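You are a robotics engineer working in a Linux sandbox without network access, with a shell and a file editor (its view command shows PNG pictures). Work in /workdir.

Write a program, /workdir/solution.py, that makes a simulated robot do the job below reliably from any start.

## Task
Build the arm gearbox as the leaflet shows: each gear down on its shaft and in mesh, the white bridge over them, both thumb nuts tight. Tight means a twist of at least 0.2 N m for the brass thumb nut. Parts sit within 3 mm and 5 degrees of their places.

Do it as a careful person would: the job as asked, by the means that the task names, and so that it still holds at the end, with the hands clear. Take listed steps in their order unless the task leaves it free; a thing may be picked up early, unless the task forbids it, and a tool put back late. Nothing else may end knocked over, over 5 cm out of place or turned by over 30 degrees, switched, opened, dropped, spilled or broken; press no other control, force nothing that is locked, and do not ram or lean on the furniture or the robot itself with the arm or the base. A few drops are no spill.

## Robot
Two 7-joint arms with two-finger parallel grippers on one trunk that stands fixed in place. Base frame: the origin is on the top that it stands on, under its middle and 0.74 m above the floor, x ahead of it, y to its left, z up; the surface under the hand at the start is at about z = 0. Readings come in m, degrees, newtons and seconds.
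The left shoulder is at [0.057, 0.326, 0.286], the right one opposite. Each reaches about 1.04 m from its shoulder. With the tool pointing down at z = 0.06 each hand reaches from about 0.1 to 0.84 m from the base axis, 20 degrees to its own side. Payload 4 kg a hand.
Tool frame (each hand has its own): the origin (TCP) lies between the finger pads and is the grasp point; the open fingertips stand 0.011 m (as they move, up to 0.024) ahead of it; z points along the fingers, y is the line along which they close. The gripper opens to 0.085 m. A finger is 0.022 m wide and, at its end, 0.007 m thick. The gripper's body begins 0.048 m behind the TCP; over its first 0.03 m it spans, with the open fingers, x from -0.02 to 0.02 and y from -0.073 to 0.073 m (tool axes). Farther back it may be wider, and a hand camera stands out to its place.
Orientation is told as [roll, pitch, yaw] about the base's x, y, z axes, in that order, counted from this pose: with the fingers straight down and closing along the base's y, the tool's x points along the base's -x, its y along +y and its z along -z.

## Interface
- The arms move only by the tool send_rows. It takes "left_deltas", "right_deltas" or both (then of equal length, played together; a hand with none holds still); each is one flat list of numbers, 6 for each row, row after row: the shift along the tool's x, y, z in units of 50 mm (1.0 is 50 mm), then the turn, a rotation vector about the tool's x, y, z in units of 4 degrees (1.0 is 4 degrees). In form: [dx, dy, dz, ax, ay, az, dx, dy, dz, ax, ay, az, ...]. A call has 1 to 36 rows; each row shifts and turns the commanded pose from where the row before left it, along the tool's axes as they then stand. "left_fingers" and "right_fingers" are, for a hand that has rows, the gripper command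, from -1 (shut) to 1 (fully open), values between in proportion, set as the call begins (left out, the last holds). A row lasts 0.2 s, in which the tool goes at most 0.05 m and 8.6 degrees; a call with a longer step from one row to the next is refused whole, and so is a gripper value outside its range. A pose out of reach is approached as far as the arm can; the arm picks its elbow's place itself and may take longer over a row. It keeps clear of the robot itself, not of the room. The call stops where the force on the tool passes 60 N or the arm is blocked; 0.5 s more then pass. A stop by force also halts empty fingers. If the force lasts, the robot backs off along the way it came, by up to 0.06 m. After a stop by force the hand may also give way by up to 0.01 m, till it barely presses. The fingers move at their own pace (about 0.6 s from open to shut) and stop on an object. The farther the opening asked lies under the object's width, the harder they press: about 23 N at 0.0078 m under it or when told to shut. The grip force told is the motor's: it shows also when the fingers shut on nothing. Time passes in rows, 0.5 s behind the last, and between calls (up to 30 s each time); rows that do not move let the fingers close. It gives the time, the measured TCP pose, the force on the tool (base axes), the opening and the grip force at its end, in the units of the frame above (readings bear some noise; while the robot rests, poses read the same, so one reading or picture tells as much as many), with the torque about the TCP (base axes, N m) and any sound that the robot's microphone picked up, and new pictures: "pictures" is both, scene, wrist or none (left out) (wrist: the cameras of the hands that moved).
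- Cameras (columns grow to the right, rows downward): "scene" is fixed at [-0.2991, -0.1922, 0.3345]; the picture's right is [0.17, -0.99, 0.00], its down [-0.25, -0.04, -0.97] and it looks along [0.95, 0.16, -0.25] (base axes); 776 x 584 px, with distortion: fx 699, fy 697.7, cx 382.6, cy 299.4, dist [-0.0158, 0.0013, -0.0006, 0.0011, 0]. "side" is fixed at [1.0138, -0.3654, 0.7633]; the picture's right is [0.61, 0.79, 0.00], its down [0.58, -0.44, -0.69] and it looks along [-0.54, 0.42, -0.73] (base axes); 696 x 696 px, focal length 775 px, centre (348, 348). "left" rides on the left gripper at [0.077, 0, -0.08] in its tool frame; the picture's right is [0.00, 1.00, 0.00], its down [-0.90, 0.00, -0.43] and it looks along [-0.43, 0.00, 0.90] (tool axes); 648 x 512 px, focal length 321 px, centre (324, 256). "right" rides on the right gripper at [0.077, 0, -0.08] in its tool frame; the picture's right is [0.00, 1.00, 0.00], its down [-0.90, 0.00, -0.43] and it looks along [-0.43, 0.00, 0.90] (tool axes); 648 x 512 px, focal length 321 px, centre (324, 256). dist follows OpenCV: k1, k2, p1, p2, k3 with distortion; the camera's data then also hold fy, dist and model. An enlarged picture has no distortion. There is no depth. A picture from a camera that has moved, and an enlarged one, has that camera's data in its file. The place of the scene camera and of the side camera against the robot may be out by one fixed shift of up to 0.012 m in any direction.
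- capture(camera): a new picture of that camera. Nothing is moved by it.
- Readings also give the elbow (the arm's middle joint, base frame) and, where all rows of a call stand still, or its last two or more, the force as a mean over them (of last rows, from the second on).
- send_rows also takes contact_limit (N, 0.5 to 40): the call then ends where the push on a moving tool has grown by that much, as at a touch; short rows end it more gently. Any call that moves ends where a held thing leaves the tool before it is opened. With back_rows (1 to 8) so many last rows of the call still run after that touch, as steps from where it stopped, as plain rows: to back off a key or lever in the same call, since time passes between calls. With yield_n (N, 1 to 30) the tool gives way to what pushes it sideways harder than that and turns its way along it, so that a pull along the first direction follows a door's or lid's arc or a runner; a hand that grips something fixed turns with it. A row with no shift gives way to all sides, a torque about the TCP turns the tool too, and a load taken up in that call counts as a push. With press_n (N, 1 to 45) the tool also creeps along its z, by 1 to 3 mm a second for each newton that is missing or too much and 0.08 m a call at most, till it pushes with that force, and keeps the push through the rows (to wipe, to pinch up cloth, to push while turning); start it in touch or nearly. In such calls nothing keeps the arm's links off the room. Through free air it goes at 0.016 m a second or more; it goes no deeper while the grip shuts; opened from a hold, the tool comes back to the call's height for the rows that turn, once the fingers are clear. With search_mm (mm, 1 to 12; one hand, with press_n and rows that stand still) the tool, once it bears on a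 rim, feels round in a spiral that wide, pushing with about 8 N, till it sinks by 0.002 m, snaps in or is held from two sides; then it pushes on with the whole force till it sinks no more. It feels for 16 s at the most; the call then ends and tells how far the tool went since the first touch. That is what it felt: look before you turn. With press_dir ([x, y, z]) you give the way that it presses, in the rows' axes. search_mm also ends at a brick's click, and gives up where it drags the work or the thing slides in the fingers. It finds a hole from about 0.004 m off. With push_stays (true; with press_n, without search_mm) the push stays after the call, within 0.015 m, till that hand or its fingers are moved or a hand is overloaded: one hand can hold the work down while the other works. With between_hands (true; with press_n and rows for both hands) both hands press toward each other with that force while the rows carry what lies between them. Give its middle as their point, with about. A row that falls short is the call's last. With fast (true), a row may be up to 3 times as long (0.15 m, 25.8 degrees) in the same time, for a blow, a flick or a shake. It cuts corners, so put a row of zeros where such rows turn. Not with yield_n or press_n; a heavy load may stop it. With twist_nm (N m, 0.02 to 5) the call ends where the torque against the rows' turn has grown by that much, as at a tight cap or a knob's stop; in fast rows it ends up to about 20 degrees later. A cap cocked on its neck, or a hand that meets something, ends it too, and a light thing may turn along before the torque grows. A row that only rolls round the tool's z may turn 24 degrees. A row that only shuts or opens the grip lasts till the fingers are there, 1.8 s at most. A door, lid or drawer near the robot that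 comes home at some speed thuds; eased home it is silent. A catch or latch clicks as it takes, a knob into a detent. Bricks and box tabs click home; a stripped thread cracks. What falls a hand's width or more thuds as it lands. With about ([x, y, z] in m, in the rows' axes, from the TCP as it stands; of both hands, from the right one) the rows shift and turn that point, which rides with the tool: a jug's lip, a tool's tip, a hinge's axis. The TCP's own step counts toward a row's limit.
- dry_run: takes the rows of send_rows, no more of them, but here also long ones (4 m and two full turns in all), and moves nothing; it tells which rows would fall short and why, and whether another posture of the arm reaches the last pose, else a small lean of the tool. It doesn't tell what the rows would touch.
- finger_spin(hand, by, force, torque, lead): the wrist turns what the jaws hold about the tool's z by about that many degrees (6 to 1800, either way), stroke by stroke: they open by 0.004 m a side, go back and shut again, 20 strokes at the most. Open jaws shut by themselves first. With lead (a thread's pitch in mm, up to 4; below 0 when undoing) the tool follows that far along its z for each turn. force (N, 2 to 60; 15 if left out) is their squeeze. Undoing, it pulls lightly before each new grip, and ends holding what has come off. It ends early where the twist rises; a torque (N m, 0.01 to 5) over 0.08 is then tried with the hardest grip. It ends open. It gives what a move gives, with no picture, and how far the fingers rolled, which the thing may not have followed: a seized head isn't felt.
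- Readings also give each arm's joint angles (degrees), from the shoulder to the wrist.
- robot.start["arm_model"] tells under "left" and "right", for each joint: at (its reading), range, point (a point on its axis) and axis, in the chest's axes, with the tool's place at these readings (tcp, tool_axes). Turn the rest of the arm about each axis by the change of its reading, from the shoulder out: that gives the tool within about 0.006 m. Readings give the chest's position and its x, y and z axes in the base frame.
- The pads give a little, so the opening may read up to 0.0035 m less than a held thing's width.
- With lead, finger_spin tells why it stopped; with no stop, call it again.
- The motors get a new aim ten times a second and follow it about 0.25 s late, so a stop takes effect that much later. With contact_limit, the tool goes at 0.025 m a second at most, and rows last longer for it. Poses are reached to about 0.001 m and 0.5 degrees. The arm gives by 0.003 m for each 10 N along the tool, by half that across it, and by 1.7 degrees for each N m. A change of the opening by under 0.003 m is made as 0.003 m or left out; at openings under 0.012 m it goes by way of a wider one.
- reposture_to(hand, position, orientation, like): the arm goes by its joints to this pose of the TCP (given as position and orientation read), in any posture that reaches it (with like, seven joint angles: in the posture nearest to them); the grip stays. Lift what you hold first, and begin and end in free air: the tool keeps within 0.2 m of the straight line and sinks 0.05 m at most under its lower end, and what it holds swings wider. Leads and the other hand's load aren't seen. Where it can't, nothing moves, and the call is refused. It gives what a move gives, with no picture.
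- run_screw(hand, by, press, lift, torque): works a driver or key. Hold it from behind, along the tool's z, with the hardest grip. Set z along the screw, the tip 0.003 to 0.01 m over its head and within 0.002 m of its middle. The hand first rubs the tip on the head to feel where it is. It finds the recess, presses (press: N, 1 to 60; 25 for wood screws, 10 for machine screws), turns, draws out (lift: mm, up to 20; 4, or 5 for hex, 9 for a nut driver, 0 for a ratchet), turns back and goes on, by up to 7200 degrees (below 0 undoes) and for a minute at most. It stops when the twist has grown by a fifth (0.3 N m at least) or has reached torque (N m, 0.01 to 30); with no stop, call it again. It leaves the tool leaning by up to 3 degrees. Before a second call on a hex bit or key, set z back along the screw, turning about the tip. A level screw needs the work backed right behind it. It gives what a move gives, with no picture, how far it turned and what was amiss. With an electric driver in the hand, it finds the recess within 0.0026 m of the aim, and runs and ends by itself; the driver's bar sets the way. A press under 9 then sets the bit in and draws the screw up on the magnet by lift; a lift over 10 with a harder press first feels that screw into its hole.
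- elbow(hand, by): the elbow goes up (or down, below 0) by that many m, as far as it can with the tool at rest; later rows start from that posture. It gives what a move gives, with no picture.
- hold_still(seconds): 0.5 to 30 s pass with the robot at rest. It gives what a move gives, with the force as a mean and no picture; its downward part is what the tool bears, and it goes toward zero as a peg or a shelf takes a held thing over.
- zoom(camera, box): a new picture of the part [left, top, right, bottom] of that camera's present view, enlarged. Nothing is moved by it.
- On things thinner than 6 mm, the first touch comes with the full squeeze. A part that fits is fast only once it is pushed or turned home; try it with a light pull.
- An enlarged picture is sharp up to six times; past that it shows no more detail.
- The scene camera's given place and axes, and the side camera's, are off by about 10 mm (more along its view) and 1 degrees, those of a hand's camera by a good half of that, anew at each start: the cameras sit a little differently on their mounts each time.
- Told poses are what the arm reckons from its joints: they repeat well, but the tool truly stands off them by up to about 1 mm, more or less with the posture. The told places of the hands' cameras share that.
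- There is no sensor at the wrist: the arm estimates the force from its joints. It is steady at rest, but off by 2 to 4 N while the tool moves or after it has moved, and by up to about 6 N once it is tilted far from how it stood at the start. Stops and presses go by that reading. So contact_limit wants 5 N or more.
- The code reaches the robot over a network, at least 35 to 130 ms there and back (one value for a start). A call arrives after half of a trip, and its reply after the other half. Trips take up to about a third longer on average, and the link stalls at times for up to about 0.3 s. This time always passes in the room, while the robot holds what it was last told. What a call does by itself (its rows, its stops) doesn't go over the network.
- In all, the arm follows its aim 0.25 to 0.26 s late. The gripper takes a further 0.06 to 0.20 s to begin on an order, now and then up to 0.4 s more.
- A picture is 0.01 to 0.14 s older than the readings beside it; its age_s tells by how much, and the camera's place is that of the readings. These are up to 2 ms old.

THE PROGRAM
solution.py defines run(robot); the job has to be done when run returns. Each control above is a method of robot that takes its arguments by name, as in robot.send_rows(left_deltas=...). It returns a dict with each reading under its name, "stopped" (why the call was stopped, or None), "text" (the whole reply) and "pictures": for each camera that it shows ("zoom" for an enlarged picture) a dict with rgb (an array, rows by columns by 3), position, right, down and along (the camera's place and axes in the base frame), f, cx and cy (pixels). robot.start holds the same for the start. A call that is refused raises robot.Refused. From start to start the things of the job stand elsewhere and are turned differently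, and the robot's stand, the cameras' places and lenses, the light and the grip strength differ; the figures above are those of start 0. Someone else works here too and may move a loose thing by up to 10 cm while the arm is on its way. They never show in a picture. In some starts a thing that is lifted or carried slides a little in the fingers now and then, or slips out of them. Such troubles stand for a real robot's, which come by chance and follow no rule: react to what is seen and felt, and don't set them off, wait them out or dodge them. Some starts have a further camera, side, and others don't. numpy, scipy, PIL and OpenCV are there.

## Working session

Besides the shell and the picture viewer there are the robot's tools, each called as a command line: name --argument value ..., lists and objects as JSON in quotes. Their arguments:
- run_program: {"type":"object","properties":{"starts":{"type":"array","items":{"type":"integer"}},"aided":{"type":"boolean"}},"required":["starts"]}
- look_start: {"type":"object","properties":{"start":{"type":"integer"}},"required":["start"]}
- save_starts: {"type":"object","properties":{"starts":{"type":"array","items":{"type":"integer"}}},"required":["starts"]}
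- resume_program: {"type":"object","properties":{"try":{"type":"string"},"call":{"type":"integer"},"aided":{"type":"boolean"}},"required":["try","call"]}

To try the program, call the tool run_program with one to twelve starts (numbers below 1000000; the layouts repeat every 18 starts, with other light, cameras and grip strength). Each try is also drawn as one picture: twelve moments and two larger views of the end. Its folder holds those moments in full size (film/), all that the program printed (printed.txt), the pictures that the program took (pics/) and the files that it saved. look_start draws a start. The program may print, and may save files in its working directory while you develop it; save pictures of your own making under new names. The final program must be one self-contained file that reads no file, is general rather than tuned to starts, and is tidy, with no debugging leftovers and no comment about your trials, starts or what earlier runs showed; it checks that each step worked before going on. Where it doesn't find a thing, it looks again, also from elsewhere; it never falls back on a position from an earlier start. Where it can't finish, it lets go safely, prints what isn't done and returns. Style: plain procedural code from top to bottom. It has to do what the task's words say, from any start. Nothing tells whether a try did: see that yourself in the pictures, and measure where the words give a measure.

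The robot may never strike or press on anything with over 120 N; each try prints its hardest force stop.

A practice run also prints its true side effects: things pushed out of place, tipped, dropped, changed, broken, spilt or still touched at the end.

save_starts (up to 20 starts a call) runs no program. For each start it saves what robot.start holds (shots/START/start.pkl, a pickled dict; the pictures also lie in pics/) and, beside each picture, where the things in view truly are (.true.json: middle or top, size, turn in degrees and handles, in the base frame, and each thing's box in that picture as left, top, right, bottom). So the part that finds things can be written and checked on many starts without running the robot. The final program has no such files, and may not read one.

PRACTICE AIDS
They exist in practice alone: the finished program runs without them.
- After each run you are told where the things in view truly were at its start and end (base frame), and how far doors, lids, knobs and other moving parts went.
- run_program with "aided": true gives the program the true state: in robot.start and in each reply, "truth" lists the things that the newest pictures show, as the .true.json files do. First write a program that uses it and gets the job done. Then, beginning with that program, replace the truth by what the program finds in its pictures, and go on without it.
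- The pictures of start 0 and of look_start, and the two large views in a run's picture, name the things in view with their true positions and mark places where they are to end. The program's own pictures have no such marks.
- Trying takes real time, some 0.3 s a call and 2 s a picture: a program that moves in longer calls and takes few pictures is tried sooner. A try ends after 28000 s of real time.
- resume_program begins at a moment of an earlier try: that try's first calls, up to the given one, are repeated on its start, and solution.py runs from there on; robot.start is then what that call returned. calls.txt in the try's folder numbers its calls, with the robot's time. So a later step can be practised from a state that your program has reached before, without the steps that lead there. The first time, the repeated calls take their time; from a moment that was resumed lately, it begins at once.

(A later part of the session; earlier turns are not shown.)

```bash
cd /workdir && cat src/a_base.py src/b_see.py
```

```text
"""Builds the arm gearbox: four gears, the bridge and two thumb nuts, in the leaflet's order.

Lengths are in m and angles in degrees. A pose is a pair (position, 3 x 3 axes) in the base frame.
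The board's and the frame's axes: x along the shafts from the motor end, y toward the leaflet, z up.
"""
from functools import cache
from itertools import product
from types import SimpleNamespace

import cv2
import numpy as np
from scipy import ndimage
from scipy.optimize import least_squares
from scipy.spatial.transform import Rotation

X, Y, Z = np.eye(3)
ORIGIN = (np.zeros(3), np.eye(3))
ALL_WAYS = np.array([[np.sqrt(1 - z * z) * np.cos(2.4 * i), np.sqrt(1 - z * z) * np.sin(2.4 * i), z]
                     for i, z in enumerate(np.linspace(1, -1, 500))])
DOWN = np.diag([-1.0, 1.0, -1.0])
SIDE = {"left": 1, "right": -1}
CAMERA_MOUNT = (np.array([0.077, 0.0, -0.08]),
                Rotation.from_matrix(np.c_[[0, 1, 0], [-0.9032, 0, -0.4292], [-0.4292, 0, 0.9032]]).as_matrix())
# The gripper's body, the camera, the wrist's sensor and the wrist, as boxes in the tool's axes.
HAND_BOXES = (([-0.02, -0.073, -0.08], [0.02, 0.073, -0.048]), ([-0.055, -0.038, -0.15], [0.038, 0.038, -0.072]),
              ([0.03, -0.024, -0.115], [0.1, 0.024, -0.068]), ([0.03, -0.046, -0.165], [0.085, 0.046, -0.12]),
              ([-0.042, -0.042, -0.35], [0.042, 0.042, -0.15]))
OPEN = 0.085
TRAVEL_Z = 0.18
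SET_DOWN_PITCH = (-47, 67)
TIGHT, THREAD_PITCH = 0.2, 0.001

BOARD_HALF, BOARD_TOP, BOARD_COLOUR = np.array([0.36, 0.15]), 0.01, np.array([0.77, 1.0, 1.13])
FRAME_ON_BOARD = np.array([0.0, -0.03, 0.0])
ALONG_BOARD, ALL_OVER = [(0.22, 0), (0, 0.09), (-0.22, 0)], list(product((0.25, 0, -0.25), (0.1, -0.14)))
LEAFLET_FOOT, LEAFLET_LEAN, LEAFLET_WIDTH = 0.195, 28.0, 0.42
FAR_STRIP = np.array([[[x, y, 0] for x in np.arange(-0.33, 0.331, 0.005)] for y in np.arange(0.18, 0.245, 0.002)])
RESTS, WALLS = (0.162, 0.288), (0.6, 0.44)
PLATE_HALF, PLATE_TOP, PLATE_UNDER = np.array([0.104, 0.03]), 0.064, 0.058
AROUND_FRAME = [[x, y, z] for x in (-0.125, 0.125) for y in (-0.055, 0.055) for z in (0.07, 0.1)]
POSTS, POST_TOP, STUD_TOP = (-0.0918, 0.0918), 0.103, 0.12
# For each gear: its shaft's place along the frame, and the heights of the shaft's collar and tip.
SHAFTS = {"pinion": (-0.0516, 0.065, 0.086), "blue gear": (-0.0172, 0.065, 0.11),
          "yellow gear": (0.0172, 0.0745, 0.11), "green gear": (0.0516, 0.084, 0.11)}

# A part's origin is the middle of its underside. Rings and rims are level circles (x, y, z, radius): the rings span
# its outline, the rims are sharp edges on its upper or lower face. Holds are (height, width), the best one first.
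BORE = [(0, 0, 0.018, 0.00314), (0, 0, 0, 0.00314)]
WHEEL = [(0, 0, 0.0006, 0.0254), (0, 0, 0.0069, 0.0257), (0, 0, 0.018, 0.011)]
PINION = SimpleNamespace(name="pinion", colour="orange", holds=[(0.0135, 0.015), (0.004, 0.023)],
                         rims=[*BORE, (0, 0, 0.018, 0.00755)],
                         rings=[(0, 0, 0.0004, 0.0112), (0, 0, 0.0067, 0.0116), (0, 0, 0.018, 0.0075)])
BLUE, YELLOW, GREEN = (SimpleNamespace(name=colour + " gear", colour=colour, holds=[(0.0135, 0.023), (0.004, 0.051)],
                                       rims=BORE, rings=WHEEL) for colour in ("blue", "yellow", "green"))
BRIDGE = SimpleNamespace(name="bridge", colour="white", holds=[(0.0025, 0.024)],
                         rims=[(s * x, 0, 0.009, 0.00325) for x in (0.0172, 0.0516, 0.0918) for s in (-1, 1)],
                         rings=[(x, y, z, 0) for x in (-0.103, 0.103) for y in (-0.012, 0.012) for z in (0, 0.009)])
NUT = SimpleNamespace(name="thumb nut", colour="yellow", holds=[(0.0097, 0.0265)],
                      rims=[(0, 0, 0.014, 0.0033), (0, 0, 0.014, 0.0128), (0, 0, 0, 0.0033), (0, 0, 0.004, 0.0128)],
                      rings=[(0, 0, 0, 0.006), (0, 0, 0.0046, 0.01325), (0, 0, 0.0132, 0.01325)])


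class Trouble(Exception):
    """A step did not work out, and is to be tried again."""


class Impasse(Exception):
    """The job cannot be finished."""


# ---------------------------------------------------------------- geometry

def unit(v):
    return np.asarray(v, float) / (np.linalg.norm(v, axis=-1, keepdims=True) + 1e-12)


def turn(axis, degrees):
    return Rotation.from_rotvec(unit(axis) * np.radians(degrees)).as_matrix()


def turn_by(vector):
    return Rotation.from_rotvec(vector).as_matrix()


def wrap(degrees):
    return (degrees + 180) % 360 - 180


def heading_of(v):
    return np.degrees(np.arctan2(v[1], v[0]))


def angle_between(a, b):
    return np.degrees(np.arccos(np.clip(unit(a) @ unit(b), -1, 1)))


def angle_about(a, b, axis):
    return np.degrees(np.arctan2(np.cross(a, b) @ axis, a @ b - (a @ axis) * (b @ axis)))


def swing(a, b):
    """The rotation vector that takes direction a to direction b by the shortest way."""
    return unit(np.cross(a, b) + 1e-9 * X) * np.radians(angle_between(a, b))


def out_of(pose, points):
    return np.asarray(points) @ pose[1].T + pose[0]


def into(pose, points):
    return (np.asarray(points) - pose[0]) @ pose[1]


def chain(outer, inner):
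    return out_of(outer, inner[0]), outer[1] @ inner[1]


def inverse(pose):
    return -pose[0] @ pose[1], pose[1].T


def shifted(pose, shift):
    return pose[0] + shift, pose[1]


def at_height(pose, z):
    return np.array([pose[0][0], pose[0][1], z]), pose[1]


def overhead(pose):
    """The pose, raised to the height of travel if it lies lower."""
    return at_height(pose, max(pose[0][2], TRAVEL_Z))


def nudged(pose, change):
    """The pose shifted along and turned about its own axes by the six numbers of change."""
    return chain(pose, (change[:3], turn_by(change[3:6])))


def between(a, b, t):
    return a[0] + t * (b[0] - a[0]), a[1] @ turn_by(t * Rotation.from_matrix(a[1].T @ b[1]).as_rotvec())


def box(pose, low, high):
    low, high = np.minimum(low, high), np.maximum(low, high)
    return (out_of(pose, (low + high) / 2), pose[1]), (high - low) / 2


def cylinder(pose, x, radius, low, high):
    return (out_of(pose, [x, 0, (low + high) / 2]), pose[1]), np.array([radius, (high - low) / 2])


def part_solid(part, pose, margin=0.0):
    rings = np.array(part.rings)
    if part is BRIDGE:
        return box(pose, rings[0, :3] - margin, rings[-1, :3] + margin)
    return cylinder(pose, 0, rings[:, 3].max() + margin, -margin, rings[-1, 2] + margin)


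def distance_to(solid, points):
    """How far the points are outside a box (three half sizes) or a cylinder (radius, half height)."""
    pose, half = solid
    local = np.abs(into(pose, points))
    if len(half) == 2:
        local = np.stack([np.hypot(local[..., 0], local[..., 1]), local[..., 2]], -1)
    beyond = local - half
    return np.linalg.norm(np.maximum(beyond, 0), axis=-1) + np.minimum(beyond.max(-1), 0)


def hidden(eye, points, solids, margin=0.0):
    """Which of the points the box around one of the solids hides from the eye."""
    result = np.zeros(len(points), bool)
    for pose, half in solids:
        start, half = into(pose, eye), half[[0, -2, -1]]
        way = into(pose, points) - start + 1e-12
        a, b = (-half - margin - start) / way, (half + margin - start) / way
        enter, leave = np.minimum(a, b).max(1), np.maximum(a, b).min(1)
        result |= (enter < leave) & (enter < 0.995) & (leave > 0)
    return result


# ---------------------------------------------------------------- the arms

def fingertip(gap):
    """How far the fingertips stand ahead of the TCP at this opening."""
    return np.interp(gap, [0, 0.025, 0.04, 0.05, 0.06, 0.073, 0.085],
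                     [0.0244, 0.024, 0.0227, 0.0212, 0.0187, 0.0152, 0.011])


def finger_boxes(tool, gap):
    tip, half = fingertip(gap), gap / 2
    return [box(tool, [-x, s * inner, back], [x, s * outer, front]) for s in (-1, 1)
            for x, inner, outer, back, front in ((0.011, half, half + 0.0075, tip - 0.038, tip),
                                                 (0.009, half, half + 0.015, tip - 0.038, tip - 0.006),
                                                 (0.019, half, half + 0.032, -0.06, tip - 0.037))]


def camera_toward(heading, pitch=0.0):
    """Tool axes with the fingers down and the camera on the side of this heading."""
    return turn(Z, heading - 180) @ DOWN @ turn(Y, pitch)


def arm_lengths(start, hand):
    model = start["arm_model"][hand]
    joints = np.array(model["point"])
    return SimpleNamespace(shoulder=np.r_[joints[0, :2], joints[1, 2]] + start["chest position"],
                           upper=np.linalg.norm(joints[3] - joints[1]), fore=np.linalg.norm(joints[5] - joints[3]),
                           hand=np.linalg.norm(model["tcp"] - joints[5]))


def posture(job, hand, tool):
    """The joint angles that reach this pose with the elbow straight up."""
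    arm, along = job.arms[hand], tool[1][:, 2]
    wrist = tool[0] - arm.hand * along - arm.shoulder
    span, outward = np.linalg.norm(wrist), unit(wrist * [1, 1, 0])
    bend = np.arccos(np.clip((span ** 2 - arm.upper ** 2 - arm.fore ** 2) / (2 * arm.upper * arm.fore), -1, 1))
    lean = np.arccos(wrist[2] / span) - np.arctan2(arm.fore * np.sin(bend), arm.upper + arm.fore * np.cos(bend))
    fore = np.sin(lean + bend) * outward + np.cos(lean + bend) * Z
    hinge = unit(np.cross(fore, along))
    s = SIDE[hand]
    return np.array([-s * heading_of(wrist), np.degrees(lean), 0.0, np.degrees(bend),
                     s * angle_about(np.cross(Z, outward), hinge, fore), angle_between(fore, along),
                     s * angle_about(-hinge, tool[1][:, 1], along)])


def strain(job, hand, tool):
    """About 0 for a pose that the arm takes with ease, more near its limits or near a posture that it has
    refused, infinite beyond its limits."""
    joints = posture(job, hand, tool)
    heading, _, _, bend, roll, flex, twist = np.abs(joints)
    wrist = tool[0] - job.arms[hand].hand * tool[1][:, 2]
    across = -min(SIDE[hand] * tool[0][1], SIDE[hand] * wrist[1])
    if not (22 < bend < 141 and 16 < flex < 110 and roll < 80 and twist < 155 and heading < 100 and across < 0.27):
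        return np.inf
    return ((twist / 130) ** 4 + (roll / 70) ** 4 + max(0, 28 - flex) / 12 + max(0, 40 - bend) / 20
            + max(0, bend - 135) / 12 + max(0, across - 0.12) / 0.05
            + 3 * sum(np.abs(joints - other).max() < 15 for other in job.refused[hand]))


def lattice(solid, spacing):
    pose, half = solid
    steps = [np.linspace(-h, h, int(2 * h / spacing) + 2) for h in half[[0, -2, -1]]]
    return out_of(pose, np.stack(np.meshgrid(*steps), -1).reshape(-1, 3))


@cache
def hand_points(gap):
    """Points all over the fingers, and all over the rest of the hand, in the tool's axes."""
    return (np.concatenate([lattice(solid, 0.012) for solid in finger_boxes(ORIGIN, gap)]),
            np.concatenate([lattice(box(ORIGIN, low, high), 0.03) for low, high in HAND_BOXES]))


def room_at(tool, points, solids):
    placed = out_of(tool, points)
    return min(distance_to(solid, placed).min() for solid in solids)


def measured(job, hand):
    axes = Rotation.from_euler("xyz", job.now[hand + "_orientation"], degrees=True).as_matrix() @ DOWN
    return np.array(job.now[hand + "_position"], float), axes


def gap_of(job, hand):
    return job.now[hand + "_finger_gap"]


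def follow(job, hand, poses, gap=None, **options):
    """Takes the tool through the poses, one a row, and tells why it was stopped, if it was.

    Rows count from the commanded pose, which no reading gives: job.aim keeps track of it.
    """
    if gap is not None:
        options[hand + "_fingers"] = float(np.clip(2 * gap / OPEN - 1, -1, 1))
    for first in range(0, len(poses), 36):
        begin, rows = job.aim[hand], []
        last = begin
        for pose in poses[first:first + 36]:
            shift, axes = chain(inverse(last), pose)
            rows += [*(shift / 0.05), *(Rotation.from_matrix(axes).as_rotvec(degrees=True) / 4)]
            last = pose
        job.now = job.robot.send_rows(**{hand + "_deltas": [float(v) for v in rows]}, **options)
        here = measured(job, hand)
        miss = np.r_[into(last, here[0]), Rotation.from_matrix(last[1].T @ here[1]).as_rotvec()]
        way = unit(last[0] - begin[0])
        if "row's line" in (job.now["stopped"] or "") and np.allclose(begin[1], last[1], atol=0.02):
            job.aim[hand] = (begin[0] + way * (way @ (here[0] - begin[0])), last[1])
        elif job.now["stopped"] or "press_n" in options or np.linalg.norm(miss * [1, 1, 1, 0.1, 0.1, 0.1]) > 0.004:
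            job.aim[hand] = here
        else:
            job.aim[hand] = nudged(last, 0.25 * miss)
            continue
        return job.now["stopped"] or (None if "press_n" in options else "the hand fell short")
    return None


def way_to(job, hand, goal, step):
    begin = job.aim[hand]
    turned = np.degrees(Rotation.from_matrix(begin[1].T @ goal[1]).magnitude())
    count = int(max(np.linalg.norm(goal[0] - begin[0]) / step, turned / 8)) + 1
    return [between(begin, goal, i / count) for i in range(1, count + 1)]


def move(job, hand, goal, gap=None, step=0.03, **options):
    """A short, straight move through free air."""
    stopped = follow(job, hand, way_to(job, hand, goal, step), gap, **options)
    if stopped:
        raise Trouble(f"the {hand} hand did not get there ({stopped})")


def feel(job, hand, goal, force=6.0, step=0.004):
    """A slow move that ends at a touch; tells whether it touched."""
    follow(job, hand, way_to(job, hand, goal, step), contact_limit=force)
    return bool(job.now["stopped"])


def press(job, hand, poses, force, **options):
    """Follows the poses while pushing straight down, however the tool leans."""
    follow(job, hand, poses, press_n=force, press_dir=(-Z @ job.aim[hand][1]).tolist(), **options)


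def set_fingers(job, hand, gap):
    follow(job, hand, [job.aim[hand]] * 2, gap)


def settle(job):
    job.now = job.robot.hold_still(seconds=0.5)


def take_posture(job, hand, pose, joints=None):
    joints = posture(job, hand, pose) if joints is None else joints
    angles = Rotation.from_matrix(pose[1] @ DOWN).as_euler("xyz", degrees=True)
    job.now = job.robot.reposture_to(hand=hand, position=pose[0].tolist(), orientation=angles.tolist(),
                                     like=joints.tolist())
    job.aim[hand] = measured(job, hand) if job.now["stopped"] else pose
    if job.now["stopped"]:
        raise Trouble(f"the {hand} hand did not get there ({job.now['stopped']})")


def cross(job, hand, goal):
    """A long move, made by the joints in short legs: rows would let the elbow swing out toward the walls."""
    begin, arm = job.aim[hand], job.arms[hand]
    first, last = (posture(job, hand, pose)[6] for pose in (begin, goal))
    count = int(np.linalg.norm(goal[0] - begin[0]) / 0.17) + 1
    for t in np.arange(1, count) / count:
        place = begin[0] + t * (goal[0] - begin[0])
        axes = turn_by(t * swing(begin[1][:, 2], goal[1][:, 2])) @ begin[1]
< truncated lines 347-462 >
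...:
        plain = (r > np.where(r > 225, 1.3, 1.45) * g) & (r > 1.8 * b)
        glaring = (r > 1.2 * g) & (r > 1.2 * b) & (r - g > 1.5 * (g - b)) & (r > 50)
        return plain | (opened(glaring & ~plain, 5) > 0)
    if colour == "yellow":
        return (g > np.where(g > 215, 1.35, 1.75) * b) & (r > 0.9 * g) & (r < 1.45 * g)
    return (r > 0.89 * g) & (r < 1.08 * g) & (b > 0.88 * g) & (b < 1.08 * g) & (g > 90)


def edge_normals(view, points, tangents):
    pixels = pixels_of(view, points)
    along = unit(pixels_of(view, points + 1e-4 * tangents) - pixels)
    return pixels, along[:, ::-1] * [-1, 1]


def nearest_edges(view, points, tangents, reach):
    """For points on a model's edges: those near a true edge, that edge's pixels, and the normals."""
    pixels, normals = edge_normals(view, points, tangents)
    steps = np.arange(-reach - 1, reach + 1.01, 0.2)
    lines = sample(view.rgb, pixels[:, None] + normals[:, None] * steps[:, None])
    slope = np.linalg.norm(lines[:, 5:] - lines[:, :-5], axis=2)
    best = slope.argmax(1)
    good = in_picture(view, pixels, reach + 2) & (slope.max(1) > 4) & (best > 0) & (best < slope.shape[1] - 1)
    return points[good], (pixels + normals * (steps[best] + 0.5)[:, None])[good], normals[good]


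def line_edge(a, b, count):
    a, b = np.array(a), np.array(b)
    return np.c_[a + np.linspace(0.06, 0.94, count)[:, None] * (b - a), np.tile(unit(b - a), (count, 1))]


def circle_edge(x, y, z, radius, count):
    t = np.linspace(0, 2 * np.pi, count, endpoint=False)
    return np.c_[x + radius * np.cos(t), y + radius * np.sin(t), z + 0 * t, -np.sin(t), np.cos(t), 0 * t]


def placed_edges(view, pose, edges, margin):
    """The points and tangents of a model's edges at this pose, without those behind the fingers."""
    points = out_of(pose, edges[:, :3])
    shown = ~hidden(view.eye[0], points, view.screens, margin)
    return points[shown], edges[shown, 3:] @ pose[1].T


def robust_fit(misses, start, doubt, scale):
    """The change that makes the misses small and keeps within the doubt. Misses over the scale count little."""
    def costs(change):
        errors = misses(change) / scale
        return np.r_[scale * np.sign(errors) * np.sqrt(np.log1p(errors ** 2)), change / doubt]

    return least_squares(costs, start, x_scale=doubt, max_nfev=20).x


# ---------------------------------------------------------------- the board and the frame

def leaflet_pose(board, foot=LEAFLET_FOOT, yaw=0):
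    return chain(board, (foot * Y, turn(Z, yaw) @ turn(X, -LEAFLET_LEAN)))


def leaflet_solid(pose, first, last):
    return box(pose, [first - 0.02, -0.004, 0], [last + 0.02, 0.2, 0.305])


def place_leaflet(job, view):
    """Adds the view to a plan of paper and bare table beyond the board, and finds the leaflet's foot in that plan.
    Where its ends have not been seen, the leaflet is taken to be wider."""
    points = out_of(job.board, FAR_STRIP)
    pixels = pixels_of(view, points)
    red, green, _ = np.moveaxis(sample(view.rgb, pixels), 2, 0)
    screened = hidden(view.eye[0], points.reshape(-1, 3), view.screens, 0.005).reshape(red.shape)
    job.paper += (in_picture(view, pixels) & ~screened) * np.sign(red - 0.91 * green)
    best = -np.inf
    for foot, yaw in product(LEAFLET_FOOT + np.arange(0, 0.031, 0.002), range(-5, 6)):
        behind = FAR_STRIP[..., 1] > foot + FAR_STRIP[..., 0] * np.radians(yaw)
        paper = np.convolve((np.sign(job.paper) * behind).sum(0), np.ones(round(LEAFLET_WIDTH / 0.005)), "valid")
        score = paper.max() - abs(yaw) - 100 * foot
        if score > best:
            first, last = FAR_STRIP[0, np.flatnonzero(paper > paper.max() - 10)[[0, -1]], 0]
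            best, job.leaflet = score, leaflet_solid(leaflet_pose(job.board, foot, yaw), first, last + LEAFLET_WIDTH)


def ink_share(view, board):
    """How much print on white paper shows where the leaflet would stand by this board."""
    grey = view.rgb.min(2)
    paper = cv2.morphologyEx(grey, cv2.MORPH_CLOSE, np.ones((9, 9), np.uint8))
    pixels = pixels_of(view, lattice(box(leaflet_pose(board), [-0.15, 0, 0.03], [0.15, 0, 0.27]), 0.006))
    return (sample(np.float32((paper > 110) & (grey < 0.8 * paper)), pixels[None]) * in_picture(view, pixels)).mean()


def find_board(views):
    """The board's pose, from a plan of where the pictures show board and where bare table; or None."""
    cell, middle = 0.005, np.array([0.45, 0.0, 0.0])
    steps = np.arange(-130, 131) * cell
    grid = np.stack([*np.meshgrid(steps, steps, indexing="ij"), np.full((261, 261), BOARD_TOP)], -1)
    plan = np.zeros((261, 261), np.float32)
    for view in views:
        pixels = pixels_of(view, middle + grid)
        r, g, b = np.moveaxis(sample(view.rgb, pixels).clip(1), 2, 0)
        blueness = np.where((r < 0.92 * g) & (r > 0.6 * g) & (g > 45) & in_picture(view, pixels), np.log(b / g), 9)
        # The board is bluer than the table by a known step, whatever the camera's colour cast.
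        split = max(np.arange(-0.06, 0.125, 0.01),
                    key=lambda s: sum(np.sqrt((np.abs(blueness - s - step) < 0.03).sum()) for step in (-0.08, 0.08)))
        plan += np.abs(blueness - split - 0.11) < 0.09
        plan -= np.abs(blueness - split + 0.11) < 0.09
    window = [int(2 * half / cell) | 1 for half in BOARD_HALF[::-1]]
    best, found = 0.08, []
    for yaw in range(0, 180, 2):
        axes = turn(Z, yaw)
        area = cv2.boxFilter(sample(plan, (grid @ axes.T)[..., 1::-1] / cell + 130), -1, window, normalize=False)
        i, j = np.unravel_index(area.argmax(), area.shape)
        if area[i, j] * cell ** 2 > best:
            best = area[i, j] * cell ** 2
            found = [(middle + axes @ [steps[i], steps[j], 0], turn(Z, yaw + flip)) for flip in (0, 180)]
    return max(found, key=lambda board: sum(ink_share(view, board) for view in views), default=None)


def frame_edges(eye, built):
    """The edges of the frame that show well from this place once these steps are done, in the frame's axes."""
    length, width = PLATE_HALF
    edges, rods = [], []
    for s in (-1, 1):
        z = PLATE_UNDER if s * eye[1] > width else PLATE_TOP
        edges.append(line_edge([-length, s * width, z], [length, s * width, z], 40))
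        if s * eye[0] < length - 0.01:
            edges.append(line_edge([s * length, -width, PLATE_TOP], [s * length, width, PLATE_TOP], 16))
    for x in POSTS:
        rods += [(x, 0.007, PLATE_TOP, POST_TOP), (x, 0.0029, POST_TOP, STUD_TOP)]
        edges += [circle_edge(x, 0, POST_TOP, 0.007, 16), circle_edge(x, 0, STUD_TOP, 0.002, 10)]
    for x, collar, tip in SHAFTS.values():
        rods.append((x, 0.003, collar, tip))
        edges += [circle_edge(x, 0, collar, 0.006, 12), circle_edge(x, 0, tip, 0.002, 10)]
    for x, radius, low, high in rods:
        aside = radius * unit(np.cross(Z, eye - x * X))
        edges += [line_edge([x, 0, low] + s * aside, [x, 0, high] + s * aside, 10) for s in (-1, 1)]
    edges = np.concatenate(edges)
    solids = [part_solid(step.part, step.seat) for step in built]
    edges = edges[~hidden(eye, edges[:, :3], solids, 0.001)]
    for i, step in enumerate(built):
        if step.part is BRIDGE:
            corners = np.array(BRIDGE.rings)[[1, 3, 7, 5, 1], :3]
            top = np.concatenate([circle_edge(*rim, 16) for rim in BRIDGE.rims]
                                 + [line_edge(a, b, 16) for a, b in zip(corners, corners[1:])])
            top[:, :3] += step.seat[0]
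            edges = np.r_[edges, top[~hidden(eye, top[:, :3], solids[i + 1:], 0.001)]]
    return edges


def spot_frame(view, built, guess, reach):
    """Where within reach of the guess the frame's edges lie best on those of this picture."""
    soft = cv2.GaussianBlur(view.rgb, (0, 0), 2.0)
    slopes = [cv2.Sobel(soft, cv2.CV_32F, *order, scale=1 / 8) for order in ((1, 0), (0, 1))]
    steps = np.arange(-reach, reach + 0.001, 0.0015)
    shifts = np.array([[x, y, 0] for x in steps for y in steps])
    best = (-1.0, guess)
    for yaw in np.linspace(-125 * reach, 125 * reach, int(reach / 0.012) * 2 + 3):
        pose = (guess[0], turn(Z, yaw) @ guess[1])
        points, tangents = placed_edges(view, pose, frame_edges(into(pose, view.eye[0]), built)[::2], 0.003)
        if len(points) < 10:
            continue
        normals = edge_normals(view, points, tangents)[1]
        pixels = pixels_of(view, points + shifts[:, None])
        right, down = (sample(slope, pixels) for slope in slopes)
        across, along = (np.tanh(np.linalg.norm(right * way[:, :1] + down * way[:, 1:], axis=2) / 5)
                         for way in (normals, normals[:, ::-1] * [-1, 1]))
        score = ((across - along) * in_picture(view, pixels)).mean(1) - 0.2 * np.linalg.norm(shifts, axis=1)
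        if score.max() > best[0]:
            best = (score.max(), shifted(pose, shifts[score.argmax()]))
    return best[1]


def fit_frame(views, built, mount, guess, reach):
    """The camera's place on the hand and the frame's pose that explain all views, and the share of edges met.
    A single view leaves the camera's place as it is given."""
    def poses(change):
        return nudged(mount, change[:6] * several), nudged(guess, np.r_[change[6:8], 0, 0, 0, change[8]])

    def misses(change):
        camera, frame = poses(change)
        return np.concatenate([((pixels_of(view, out_of(frame, points), chain(view.tool, camera)) - pixels)
                                * normals).sum(1) for view, (points, pixels, normals) in zip(views, matches)])

    several, matches = len(views) > 1, []
    doubt = np.array([0.02, 0.02, 0.02, 0.03, 0.03, 0.03, 0.1, 0.1, 0.3])
    marks = np.repeat([[x, y, z] for x in POSTS for y, z in ((-0.03, 0.06), (0.03, 0.06), (0, 0.11))], 2, 0)
    for view in views:
        view.eye = chain(view.tool, mount)
        pixels = pixels_of(view, out_of(spot_frame(view, built, guess, reach), marks))
        matches.append((marks, pixels, np.tile(np.eye(2), (6, 1)) / 6))
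    change = robust_fit(misses, np.zeros(9), doubt, 3)
    for span in (10, 7, 5, 3, 2, 2) if several else (4, 3, 2, 2):
        camera, frame = poses(change)
        matches, count = [], 0
        for view in views:
            view.eye = chain(view.tool, camera)
            points, tangents = placed_edges(view, frame, frame_edges(into(frame, view.eye[0]), built), 0.002)
            count += in_picture(view, pixels_of(view, points)).sum()
            points, pixels, normals = nearest_edges(view, points, tangents, span)
            matches.append((into(frame, points), pixels, normals))
        change = robust_fit(misses, change, doubt, span / 4)
    return *poses(change), (np.abs(misses(change)) < 1).sum() / max(count, 100)


def white_balance(views, frame):
    """The gains that give the board around the frame its true colour."""
    points = out_of(frame, [[x, y, BOARD_TOP] for x in np.linspace(-0.15, 0.15, 20) for y in (-0.1, -0.08, 0.08, 0.1)])
    colours = []
    for view in views:
        pixels = pixels_of(view, points)
        shown = in_picture(view, pixels) & ~hidden(view.eye[0], points, view.screens, 0.01)
        colours += list(sample(view.rgb, pixels[None])[0][shown])
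    colour = np.median(np.array(colours) / np.array(colours)[:, [1]].clip(1), 0)
    return BOARD_COLOUR / colour


def calibrate(job, hand):
    """Looks at the bare frame from several sides, to learn where it stands and how the camera sits on the hand."""
    middle = job.frame[0] + 0.08 * Z
    outward = heading_of(middle - job.arms[hand].shoulder)
    for offset, distance, first_reach in ((0, 0.21, 0.045), (20, 0.26, 0.12)):
        views, fits = [], []
        for heading, pitch, slant in ((-110, 0, 22), (-55, -15, 35), (0, 0, 12), (55, 15, 8), (110, 0, 28)):
            heading = outward + SIDE[hand] * (offset - heading)
            axes = camera_toward(heading, pitch)
            place = middle + turn(Z, heading) @ turn(Y, slant) @ (distance * Z) - axes @ CAMERA_MOUNT[0]
            travel(job, hand, overhead((place, axes)))
            views.append(look(job, hand, None if offset else out_of(job.frame, AROUND_FRAME)))
        for depth in (-0.01, 0.01):
            mount, frame = nudged(CAMERA_MOUNT, np.r_[depth * Z, 0, 0, 0]), job.frame
            for reach, flip in ((first_reach, 0), (0.012, 0), (0.012, 180), (0.012, 180)):
                mount, frame, share = fit_frame(views, [], mount, (frame[0], turn(Z, flip) @ frame[1]), reach)
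                fits.append((mount, frame, share))
        mount, frame, share = max(fits, key=lambda fit: fit[2])
        print(f"{hand} hand: frame at {frame[0].round(4)}, {share:.0%} of its edges met")
        if share > 0.45:
            job.mount[hand], job.frame, job.gains[hand] = mount, frame, white_balance(views, frame)
            board = shifted(frame, -frame[1] @ FRAME_ON_BOARD)
            if np.allclose(board[0], job.board[0], atol=0.045) and np.allclose(board[1], job.board[1], atol=0.1):
                job.board = board
            return
    raise Impasse(f"the {hand} camera does not find the frame")


def get_ready(job):
    """Finds the board and brings the arms into working order. An arm on the leaflet's side stands under
    the wall shelf, where its elbow has no room: it only keeps out of the way."""
    views = [view_of(picture) for picture in job.robot.start["pictures"].values()]
    job.board = find_board(views)
    for hand in SIDE:
        if job.board is None:
            move(job, hand, (np.array([0.38, 0.14 * SIDE[hand], 0.32]), job.aim[hand][1]))
            views += [look(job, hand), view_of(job.robot.capture(camera="scene")["pictures"]["scene"])]
            job.board = find_board(views)
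    if job.board is None:
        raise Impasse("the board is not to be seen")
    job.frame = chain(job.board, shifted(ORIGIN, FRAME_ON_BOARD))
    job.leaflet = leaflet_solid(leaflet_pose(job.board), -0.3, 0.3)
    free = [hand for hand in SIDE if into(job.board, job.arms[hand].shoulder)[1] < LEAFLET_FOOT]
    for hand in SIDE:
        place, axes = job.aim[hand]
        if hand in free:
            move(job, hand, (np.array([0.36, 0.25 * SIDE[hand], 0.31]), axes))
        elif place[0] > 0.22:
            move(job, hand, at_height(job.aim[hand], np.clip(place[2], 0.31, 0.35)))
            fold(job, hand)
    for hand in free:
        take_posture(job, hand, parking(hand), posture(job, hand, parking(hand)))
        job.hands.append(hand)


def new_job(robot):
    job = SimpleNamespace(robot=robot, now=robot.start, hands=[], working=None, mount={}, gains={},
                          board=None, frame=None, leaflet=None, paper=0, loose=[], built=[],
                          part=None, held=None, tries=0)
    job.arms = {hand: arm_lengths(robot.start, hand) for hand in SIDE}
    job.refused = {hand: [] for hand in SIDE}
    job.aim = {hand: measured(job, hand) for hand in SIDE}
    job.lens = {hand: view_of(robot.start["pictures"][hand]) for hand in SIDE}
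    return job
```

```bash
cd /workdir && cat src/c_fit.py
```

```text
# ---------------------------------------------------------------- a part's pose in pictures

def size_of(part):
    """The part's middle in its own axes, and the radius of the ball around it."""
    rings = np.array(part.rings)
    middle = rings[:, 2].max() / 2 * Z
    return middle, np.hypot(np.hypot(*rings[:, :2].T) + rings[:, 3], rings[:, 2] - middle[2]).max()


def extent(rings, axes, normals):
    """How far each ring of a part so turned reaches along each normal, from the part's origin."""
    local, rings = normals @ axes, np.array(rings)
    return local @ rings[:, :3].T + np.hypot(local[..., :1], local[..., 1:2]) * rings[:, 3]


def outline_planes(view, part, pose, margin):
    """The outward normals of planes through the eye that touch the part's colour, sought near this pose."""
    points = out_of(pose, np.concatenate([circle_edge(*ring, 16)[:, :3] for ring in part.rings]))
    grown = (points[:, None] + margin * circle_edge(0, 0, 0, 1, 12)[:, :3] @ view.eye[1].T).reshape(-1, 3)
    region = np.zeros(view.rgb.shape[:2], np.uint8)
    cv2.fillConvexPoly(region, cv2.convexHull(pixels_of(view, grown).clip(-9999, 9999).astype(np.int32)), 1)
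    mask = opened(region & colour_mask(view, part.colour), 3)
    _, labels, stats, _ = cv2.connectedComponentsWithStats(mask)
    if len(stats) < 2:
        return np.zeros((0, 3))
    large = 1 + np.flatnonzero(stats[1:, 4] > 0.1 * stats[1:, 4].max())
    corners = cv2.convexHull(cv2.findNonZero(np.isin(labels, large).astype(np.uint8)))[:, 0]
    ways = circle_edge(0, 0, 0, 1, 40)
    touches = corners[(corners @ ways[:, :2].T).argmax(0)] + 0.5 * ways[:, :2]
    normals = unit(np.cross(rays_of(view, touches + ways[:, 3:5]), rays_of(view, touches)))
    return normals[in_picture(view, touches)]


def outline_misses(view, part, pose, normals):
    """By how much the part at this pose juts over each plane."""
    juts = extent(part.rings, pose[1], normals) + (normals @ (pose[0] - view.eye[0]))[:, None]
    if part is not NUT:
        return juts.max(1)
    # The nut's knurled side mirrors the board: only its end face is sure to show as brass.
    face = 2 if into(pose, view.eye[0])[2] > 0 else 1
    return np.clip(0, juts[:, face], juts.max(1))


def open_to_view(view, part, pose, normals):
    """Those of the planes that touch the part where nothing screens it."""
    rings = np.array(part.rings)[extent(part.rings, pose[1], normals).argmax(1)]
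    touches = out_of(pose, rings[:, :3] + rings[:, 3:] * unit(normals @ pose[1] * [1, 1, 0]))
    return normals[~hidden(view.eye[0], touches, view.screens, 0.001)]


def rim_matches(view, part, pose, reach):
    """Points on the rims that face the eye, in the part's axes, with the picture's edges; and how many were sought."""
    slant = unit(into(pose, view.eye[0]))[2]
    rims = [circle_edge(*rim, 24) for rim in part.rims if (slant if rim[2] > 0.008 else -slant) > 0.3]
    points, tangents = placed_edges(view, pose, np.concatenate(rims + [np.zeros((0, 6))]), 0.0005)
    sought = in_picture(view, pixels_of(view, points)).sum()
    points, pixels, normals = nearest_edges(view, points, tangents, max(2, reach / pixel_size(view, pose[0])))
    return into(pose, points), pixels, normals, sought


def pixel_size(view, point):
    return into(view.eye, point)[2] / view.f


def fit_part(views, part, guess, doubt, stages):
    """The part's pose in one or two views, and a score up to 1. The doubt is how far the guess may be off:
    in m along the part's axes and in radians about them. Each stage tells how far to seek the outline and the rims."""
    def poses(change):
        return [shifted(nudged(guess, change), side * change[6] * skew) for side in (-1, 1)]

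    def misses(change):
        outline = [outline_misses(view, part, pose, normals) for view, pose, normals in zip(views, poses(change), planes)]
        rims = [((pixels_of(view, out_of(pose, points)) - pixels) * normals).sum(1) * pixel_size(view, guess[0])
                for view, pose, (points, pixels, normals, _) in zip(views, poses(change), matches)]
        return np.r_[np.concatenate(outline + [[]]) / 0.0003, np.concatenate(rims + [[]]) / 0.00015]

    # The lines of sight of two views pass each other by a little, which is fitted too.
    skew = unit(np.cross(views[0].eye[0] - guess[0], views[-1].eye[0] - guess[0]))
    change, doubt = np.zeros(7), np.r_[doubt, 0.0003]
    # In a close view the white bridge does not stand out from the frame and the pads: its holes have to do.
    outlined = part is not BRIDGE or len(views) > 1
    for margin, reach in (*stages, (0.003, 0.001), (0.002, 0.0005)):
        seen = list(zip(views, poses(change)))
        planes = [open_to_view(view, part, pose, outline_planes(view, part, pose, margin))
                  for view, pose in seen if outlined]
        matches = [rim_matches(view, part, pose, reach) for view, pose in seen if reach]
        change = robust_fit(misses, change, doubt, margin / 0.002)
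    if outlined and sum(map(len, planes)) < 8:
        return guess, 0.0
    sought = sum(map(len, planes)) + sum(match[3] for match in matches)
    return nudged(guess, change), (np.abs(misses(change)) < 2).sum() / (sought + 5)


def best_fit(views, part, guesses, doubt):
    """The best of the fits from each guess. Glare may hide some of the outline, so one fit keeps close to the guess."""
    fits = [fit_part(views, part, guess, doubt, stages) for guess in guesses
            for stages in ([(0.012, 0), (0.005, 0.002)], [(0.002, 0.0015)])]
    return max(fits, key=lambda fit: fit[1], default=(None, 0))


def likely_poses(views, part, near):
    """A few poses, differently tilted, in which a round part near this point would show as the views show it."""
    middle, radius = size_of(part)
    planes = [outline_planes(view, part, (near - middle, np.eye(3)), 0.014) for view in views]
    normals = np.concatenate(planes)
    if len(normals) < 20:
        return []
    bounds = np.concatenate([n @ view.eye[0] for view, n in zip(views, planes)])
    greys = [view.rgb.max(2) for view in views]
    rated = []
    for axis in ALL_WAYS:
        axes = turn_by(swing(Z, axis))
        for rings in [part.rings] + [part.rings[2 if axis[2] > 0 else 1:][:1]] * (part is NUT):
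            wanted = bounds - extent(rings, axes, normals).max(1)
            place = np.linalg.lstsq(normals, wanted, rcond=None)[0]
            cost = np.minimum(np.abs(normals @ place - wanted), 0.002).mean() / 0.001
            for view, grey in zip(views, greys):
                slant = unit(view.eye[0] - place) @ axis
                circles = [circle_edge(0, 0, 2 * middle[2] * (slant > 0), r, 10)[:, :3] for r in (0.002, 0.005)]
                bore, around = sample(grey, pixels_of(view, out_of((place, axes), circles))).mean(1)
                cost += min(1, 2 * abs(slant)) * (min(bore / max(around, 1), 1) - 0.8)
            rated.append((cost, (place, axes)))
    poses = []
    for _, pose in sorted(rated, key=lambda pair: pair[0]):
        if len(poses) < 4 and all(angle_between(pose[1][:, 2], other[1][:, 2]) > 15 for other in poses):
            poses.append(pose)
    return poses
```

```bash
cd /workdir && cat src/d_find.py
```

```text
# ---------------------------------------------------------------- finding the parts

def frame_solids(job):
    return [box(job.frame, [-0.108, -0.044, 0], [0.108, 0.044, 0.014]),
            box(job.frame, [*-PLATE_HALF, 0], [*PLATE_HALF, PLATE_TOP]),
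            *[cylinder(job.frame, x, 0.008, 0, STUD_TOP) for x in POSTS],
            *[cylinder(job.frame, x, 0.005, 0, tip) for x, _, tip in SHAFTS.values()]]


def robot_solids(job):
    """The robot's foot, its trunk and the bases of its arms."""
    return [box(ORIGIN, [-0.3, -0.05, 0], [0.085, 0.05, 0.09]), box(ORIGIN, [-0.3, -0.04, 0], [0.03, 0.04, 0.6]),
            *[cylinder((arm.shoulder, np.eye(3)), 0, 0.07, -0.3, 0.4) for arm in job.arms.values()]]


def seat_of(job, step):
    return chain(job.frame, step.seat)


def built_solids(job, margin=0.0, colour=None):
    return [part_solid(step.part, seat_of(job, step), margin) for step in job.built if colour in (None, step.part.colour)]


def held_solids(job, tool):
    return [part_solid(job.part, chain(tool, job.held), 0.002)] if job.part else []


def ground(job):
    return [box(job.board, [-2, -2, -1], [2, 2, 0]), box(job.board, [*-BOARD_HALF, -1], [*BOARD_HALF, BOARD_TOP])]


def obstacles(job, hand):
    """What stands around the hand: the frame, the parts, the leaflet, the robot, the bridge's rests, the walls."""
    other = job.aim["left" if hand == "right" else "right"]
    return [*frame_solids(job), *built_solids(job, -0.002), *[part_solid(*entry, 0.002) for entry in job.loose],
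            job.leaflet, *robot_solids(job), box(other, [-0.07, -0.09, -0.4], [0.115, 0.09, 0.04]),
            *[box(job.board, [x - 0.006, 0.047, 0], [x + 0.006, 0.093, 0.02]) for x in RESTS],
            box(job.board, [WALLS[0], -2, 0], [2, 2, 2]), box(job.board, [-2, WALLS[1], 0], [2, 2, 2])]


def sightings(job, view):
    """The loose parts that a wide view shows, each with a rough pose. They are sought in a plan of the table."""
    cell = 0.001
    corner = np.array([-0.5, -0.34, BOARD_TOP + 0.01])
    grid = out_of(job.board, corner + cell * np.stack(np.meshgrid(np.arange(1050), np.arange(680), [0]), -1)[:, :, 0])
    pixels = pixels_of(view, grid)
    plan, shown = SimpleNamespace(rgb=sample(view.rgb, pixels)), in_picture(view, pixels)
    found = []
    for parts in ([PINION], [BLUE], [GREEN], [YELLOW, NUT], [BRIDGE]):
        screens = [job.leaflet, *view.screens, *built_solids(job, 0, parts[0].colour)]
        screens += frame_solids(job) + robot_solids(job) if parts[0] is BRIDGE else []
        mask = colour_mask(plan, parts[0].colour) & shown
        mask[mask] = ~hidden(view.eye[0], grid[mask], screens, 0.003)
        mask = cv2.morphologyEx(mask.astype(np.uint8), cv2.MORPH_CLOSE, np.ones((3, 3), np.uint8))
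        outlines = cv2.findContours(mask, cv2.RETR_EXTERNAL, cv2.CHAIN_APPROX_SIMPLE)[0]
        filled = cv2.drawContours(np.zeros_like(mask), outlines, -1, 1, -1)
        if parts[0] is BRIDGE:
            for outline in cv2.findContours(opened(filled, 7), cv2.RETR_EXTERNAL, cv2.CHAIN_APPROX_SIMPLE)[0]:
                (x, y), sides, yaw = cv2.minAreaRect(outline)
                if 0.017 < cell * min(sides) < 0.045 and 0.12 < cell * max(sides) < 0.3:
                    yaw = wrap(2 * (yaw + 90 * (sides[1] > sides[0]))) / 2
                    found.append((BRIDGE, (grid[int(y), int(x)], job.board[1] @ turn(Z, yaw))))
            continue
        for part in parts:
            radius = part.rings[1][3] / cell
            while True:
                _, depth, _, (x, y) = cv2.minMaxLoc(cv2.distanceTransform(filled, cv2.DIST_L2, 5))
                if depth < (0.68 if part is YELLOW else 0.42) * radius:
                    break
                cv2.circle(filled, (x, y), int(max(1.2 * radius, 1.4 * depth)), 0, -1)
                if depth < 1.8 * radius:
                    # What shows in front of the frame lies on it.
                    sight = np.linspace(grid[y, x], view.eye[0], 50)
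                    place = sight[np.argmin(hidden(view.eye[0], sight, frame_solids(job) + built_solids(job), -0.003))]
                    found.append((part, (place - size_of(part)[0], np.eye(3))))
    return found


def look_around(job, hand):
    """Takes a wide view, notes in it the parts that it shows, and brings the list of loose parts up to date."""
    view = look(job, hand)
    view.screens += held_solids(job, view.tool)
    place_leaflet(job, view)
    view.parts = sightings(job, view)
    screens = view.screens + frame_solids(job)

    def outdated(part, pose):
        points = ball(pose[0], 0.015)
        return (in_picture(view, pixels_of(view, points)).all() and not hidden(view.eye[0], points, screens).any()
                or any(part is other and np.linalg.norm(pose[0] - place[0]) < 1.6 * size_of(part)[1]
                       for other, place in view.parts))

    job.loose = [(part, pose) for part, pose in job.loose if not outdated(part, pose)] + view.parts
    return view


def viewpoints(job, target, height, spread, aside):
    """The hand, and two poses of its tool some way apart, from which the target is seen most easily."""
    points, best = np.concatenate(hand_points(OPEN)), (np.inf, None, [])
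    for hand in job.hands:
        solids, frame = obstacles(job, hand), frame_solids(job)
        outward = heading_of(target - job.arms[hand].shoulder)
        for heading, pitch, ahead, offset in product(range(-120, 121, 30), (0, -14, 14), (0.02, 0.07, 0.12),
                                                     (0, -spread, spread)):
            axes = camera_toward(outward + heading, pitch)
            over = target - axes[:, 2] * (height - target[2]) / -axes[2, 2]
            tools = [at_height((over - axes @ [ahead, offset + y, 0], axes), height) for y in (-spread, spread)]
            cost = (sum(strain(job, hand, tool) for tool in tools) + abs(pitch) / 40 + 5 * ahead + 3 * abs(offset)
                    + abs(heading - aside) / 100 + (hand != job.working) / 2 - 3 * SIDE[hand] * target[1])
            if cost < best[0]:
                cost += sum(hidden(out_of(tool, CAMERA_MOUNT[0]), ball(target, 0.025)[[0, 1, 3, 4]], frame).sum()
                            for tool in tools)
            if cost < best[0] and all(room_at(tool, points, solids) > 0.025 for tool in tools):
                best = (cost, hand, sorted(tools, key=lambda tool: np.linalg.norm(tool[0] - job.aim[hand][0])))
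    return best[1:]


def survey(job, places, aside=0):
    """Wide views of these places on the board."""
    views = []
    for x, y in places:
        hand, tools = viewpoints(job, out_of(job.board, [x, y, 0.03]), 0.3, 0, aside)
        if tools:
            travel(job, hand, tools[0])
            views.append(look_around(job, hand))
    return views


def nearest(entries, part, point):
    poses = [pose for other, pose in entries if other.colour == part.colour]
    return min(poses, key=lambda pose: np.linalg.norm(pose[0] - point), default=None)


def look_at(job, hand, part, pose, margin=0.014):
    return look(job, hand, lattice(part_solid(part, pose, margin), 1))


def laid_flat(pose):
    """The pose made level, and set on the table, the board or the bridge's rests, if it is nearly so."""
    if angle_between(pose[1][:, 2], Z) > 3:
        return pose
    drop = min((pose[0][2] - level for level in (0, BOARD_TOP, 2 * BOARD_TOP)), key=abs)
    return pose[0] - drop * (abs(drop) < 0.003) * Z, turn_by(swing(pose[1][:, 2], Z)) @ pose[1]


def examine(job, part, rough, aside):
    """The pose of a part that was sighted at about this point, from two close views; or None."""
    hand, tools = viewpoints(job, rough + 0.01 * Z, TRAVEL_Z, 0.07, aside)
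    views, sighted = [], []
    for tool in tools:
        travel(job, hand, tool)
        seen = nearest(look_around(job, hand).parts, part, rough)
        if seen is None or np.linalg.norm(seen[0] - rough) > (0.12 if views else 0.06):
            if not views:
                break
            seen = sighted[0]
        sighted.append(seen)
        views.append(look_at(job, hand, part, seen))
    if not views:
        return None
    # The lines of sight cross at the part, also where it lies higher than the board.
    across = [np.eye(3) - np.outer(ray, ray) for view, seen in zip(views, sighted)
              for ray in [unit(out_of(seen, size_of(part)[0]) - view.eye[0])]]
    middle = np.linalg.solve(sum(across), sum(a @ view.eye[0] for a, view in zip(across, views)))
    guesses = [*sighted, (middle, seen[1])] if part is BRIDGE else likely_poses(views, part, middle)
    pose, score = best_fit(views, part, guesses, [0.01, 0.01, 0.01, 0.3, 0.3, 0.3])
    if score < 0.6 or part is BRIDGE and abs(pose[1][2, 1]) > 0.35:
        return None
    print(f"{part.name} at {pose[0].round(4)}, tilted {angle_between(pose[1][:, 2], Z):.0f} ({score:.2f})")
    job.loose = [(other, place) for other, place in job.loose if other.colour != part.colour or min(
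        np.linalg.norm(place[0] - seen[0]) for seen in (*sighted, pose)) > size_of(part)[1] + 0.003]
    return laid_flat(pose)


def find(job, part, near):
    """The pose of the part, or None. It is sought where it was last seen, then all over the table from
    several sides. On its edge it may have been taken for another part of its colour."""
    def likeliest():
        return min(((sum(np.linalg.norm(pose[0] - place) < 0.03 for place in tried) + (other is not part) / 2,
                     np.linalg.norm(pose[0] - near), *pose[0])
                    for other, pose in job.loose if other.colour == part.colour), default=(np.inf,))

    tried = []
    for aside in (0, 0, 60, -60, 120, -120, 30, -30):
        if likeliest()[0] > 0:
            survey(job, ALL_OVER if aside else ALONG_BOARD, aside)
        if likeliest()[0] < np.inf:
            tried.append(np.array(likeliest()[2:]))
            pose = examine(job, part, tried[-1], aside)
            if pose:
                return pose
    return None


def white_votes(job, view, points):
    """For each point 1 where the view shows white, -2 where it does not, and 0 where it shows something known."""
    pixels = np.stack(np.meshgrid(*(np.arange(0, n, 2) for n in view.size)), -1)
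    known = [job.leaflet, *view.screens, *frame_solids(job), *built_solids(job), *robot_solids(job)]
    free = ~hidden(view.eye[0], view.eye[0] + rays_of(view, pixels.reshape(-1, 2)), known, 0.003)
    votes = np.where(opened(colour_mask(view, "white"), 3)[::2, ::2], 1, -2) * free.reshape(pixels.shape[:2])
    return ndimage.map_coordinates(votes.T, pixels_of(view, points).T / 2, order=0)


def find_fallen_bridge(job):
    """A rough pose of a bridge that leans on the frame or stands on its edge, or None.
    It lies along those points in space that show white from all sides."""
    points = lattice(box(job.board, [-0.42, -0.27, 0.005], [0.42, 0.22, 0.125]), 0.004)
    votes = sum(white_votes(job, view, points) for aside in (60, -60) for view in survey(job, ALL_OVER, aside))
    if np.max(votes) < 3:
        return None
    points = points[votes >= votes.max() / 2]
    near = np.linalg.norm(points - np.median(points, 0), axis=1) < 0.15
    for reach in (0.04, 0.025, 0.02, 0.02):
        if near.sum() < 100:
            return None
        middle, way = points[near].mean(0), np.linalg.eigh(np.cov(points[near].T))[1][:, 2]
        near = np.linalg.norm(np.cross(points - middle, way), axis=1) < reach
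    # Only the end away from the frame is sure to show.
    way *= np.sign(way @ (job.frame[0] + PLATE_TOP * Z - middle))
    middle += way * (np.percentile((points[near] - middle) @ way, 1) + BRIDGE.rings[-1][0])
    axes = turn(Z, heading_of(way)) @ turn(Y, angle_between(way, Z) - 90)
    return middle - axes @ size_of(BRIDGE)[0], axes
```

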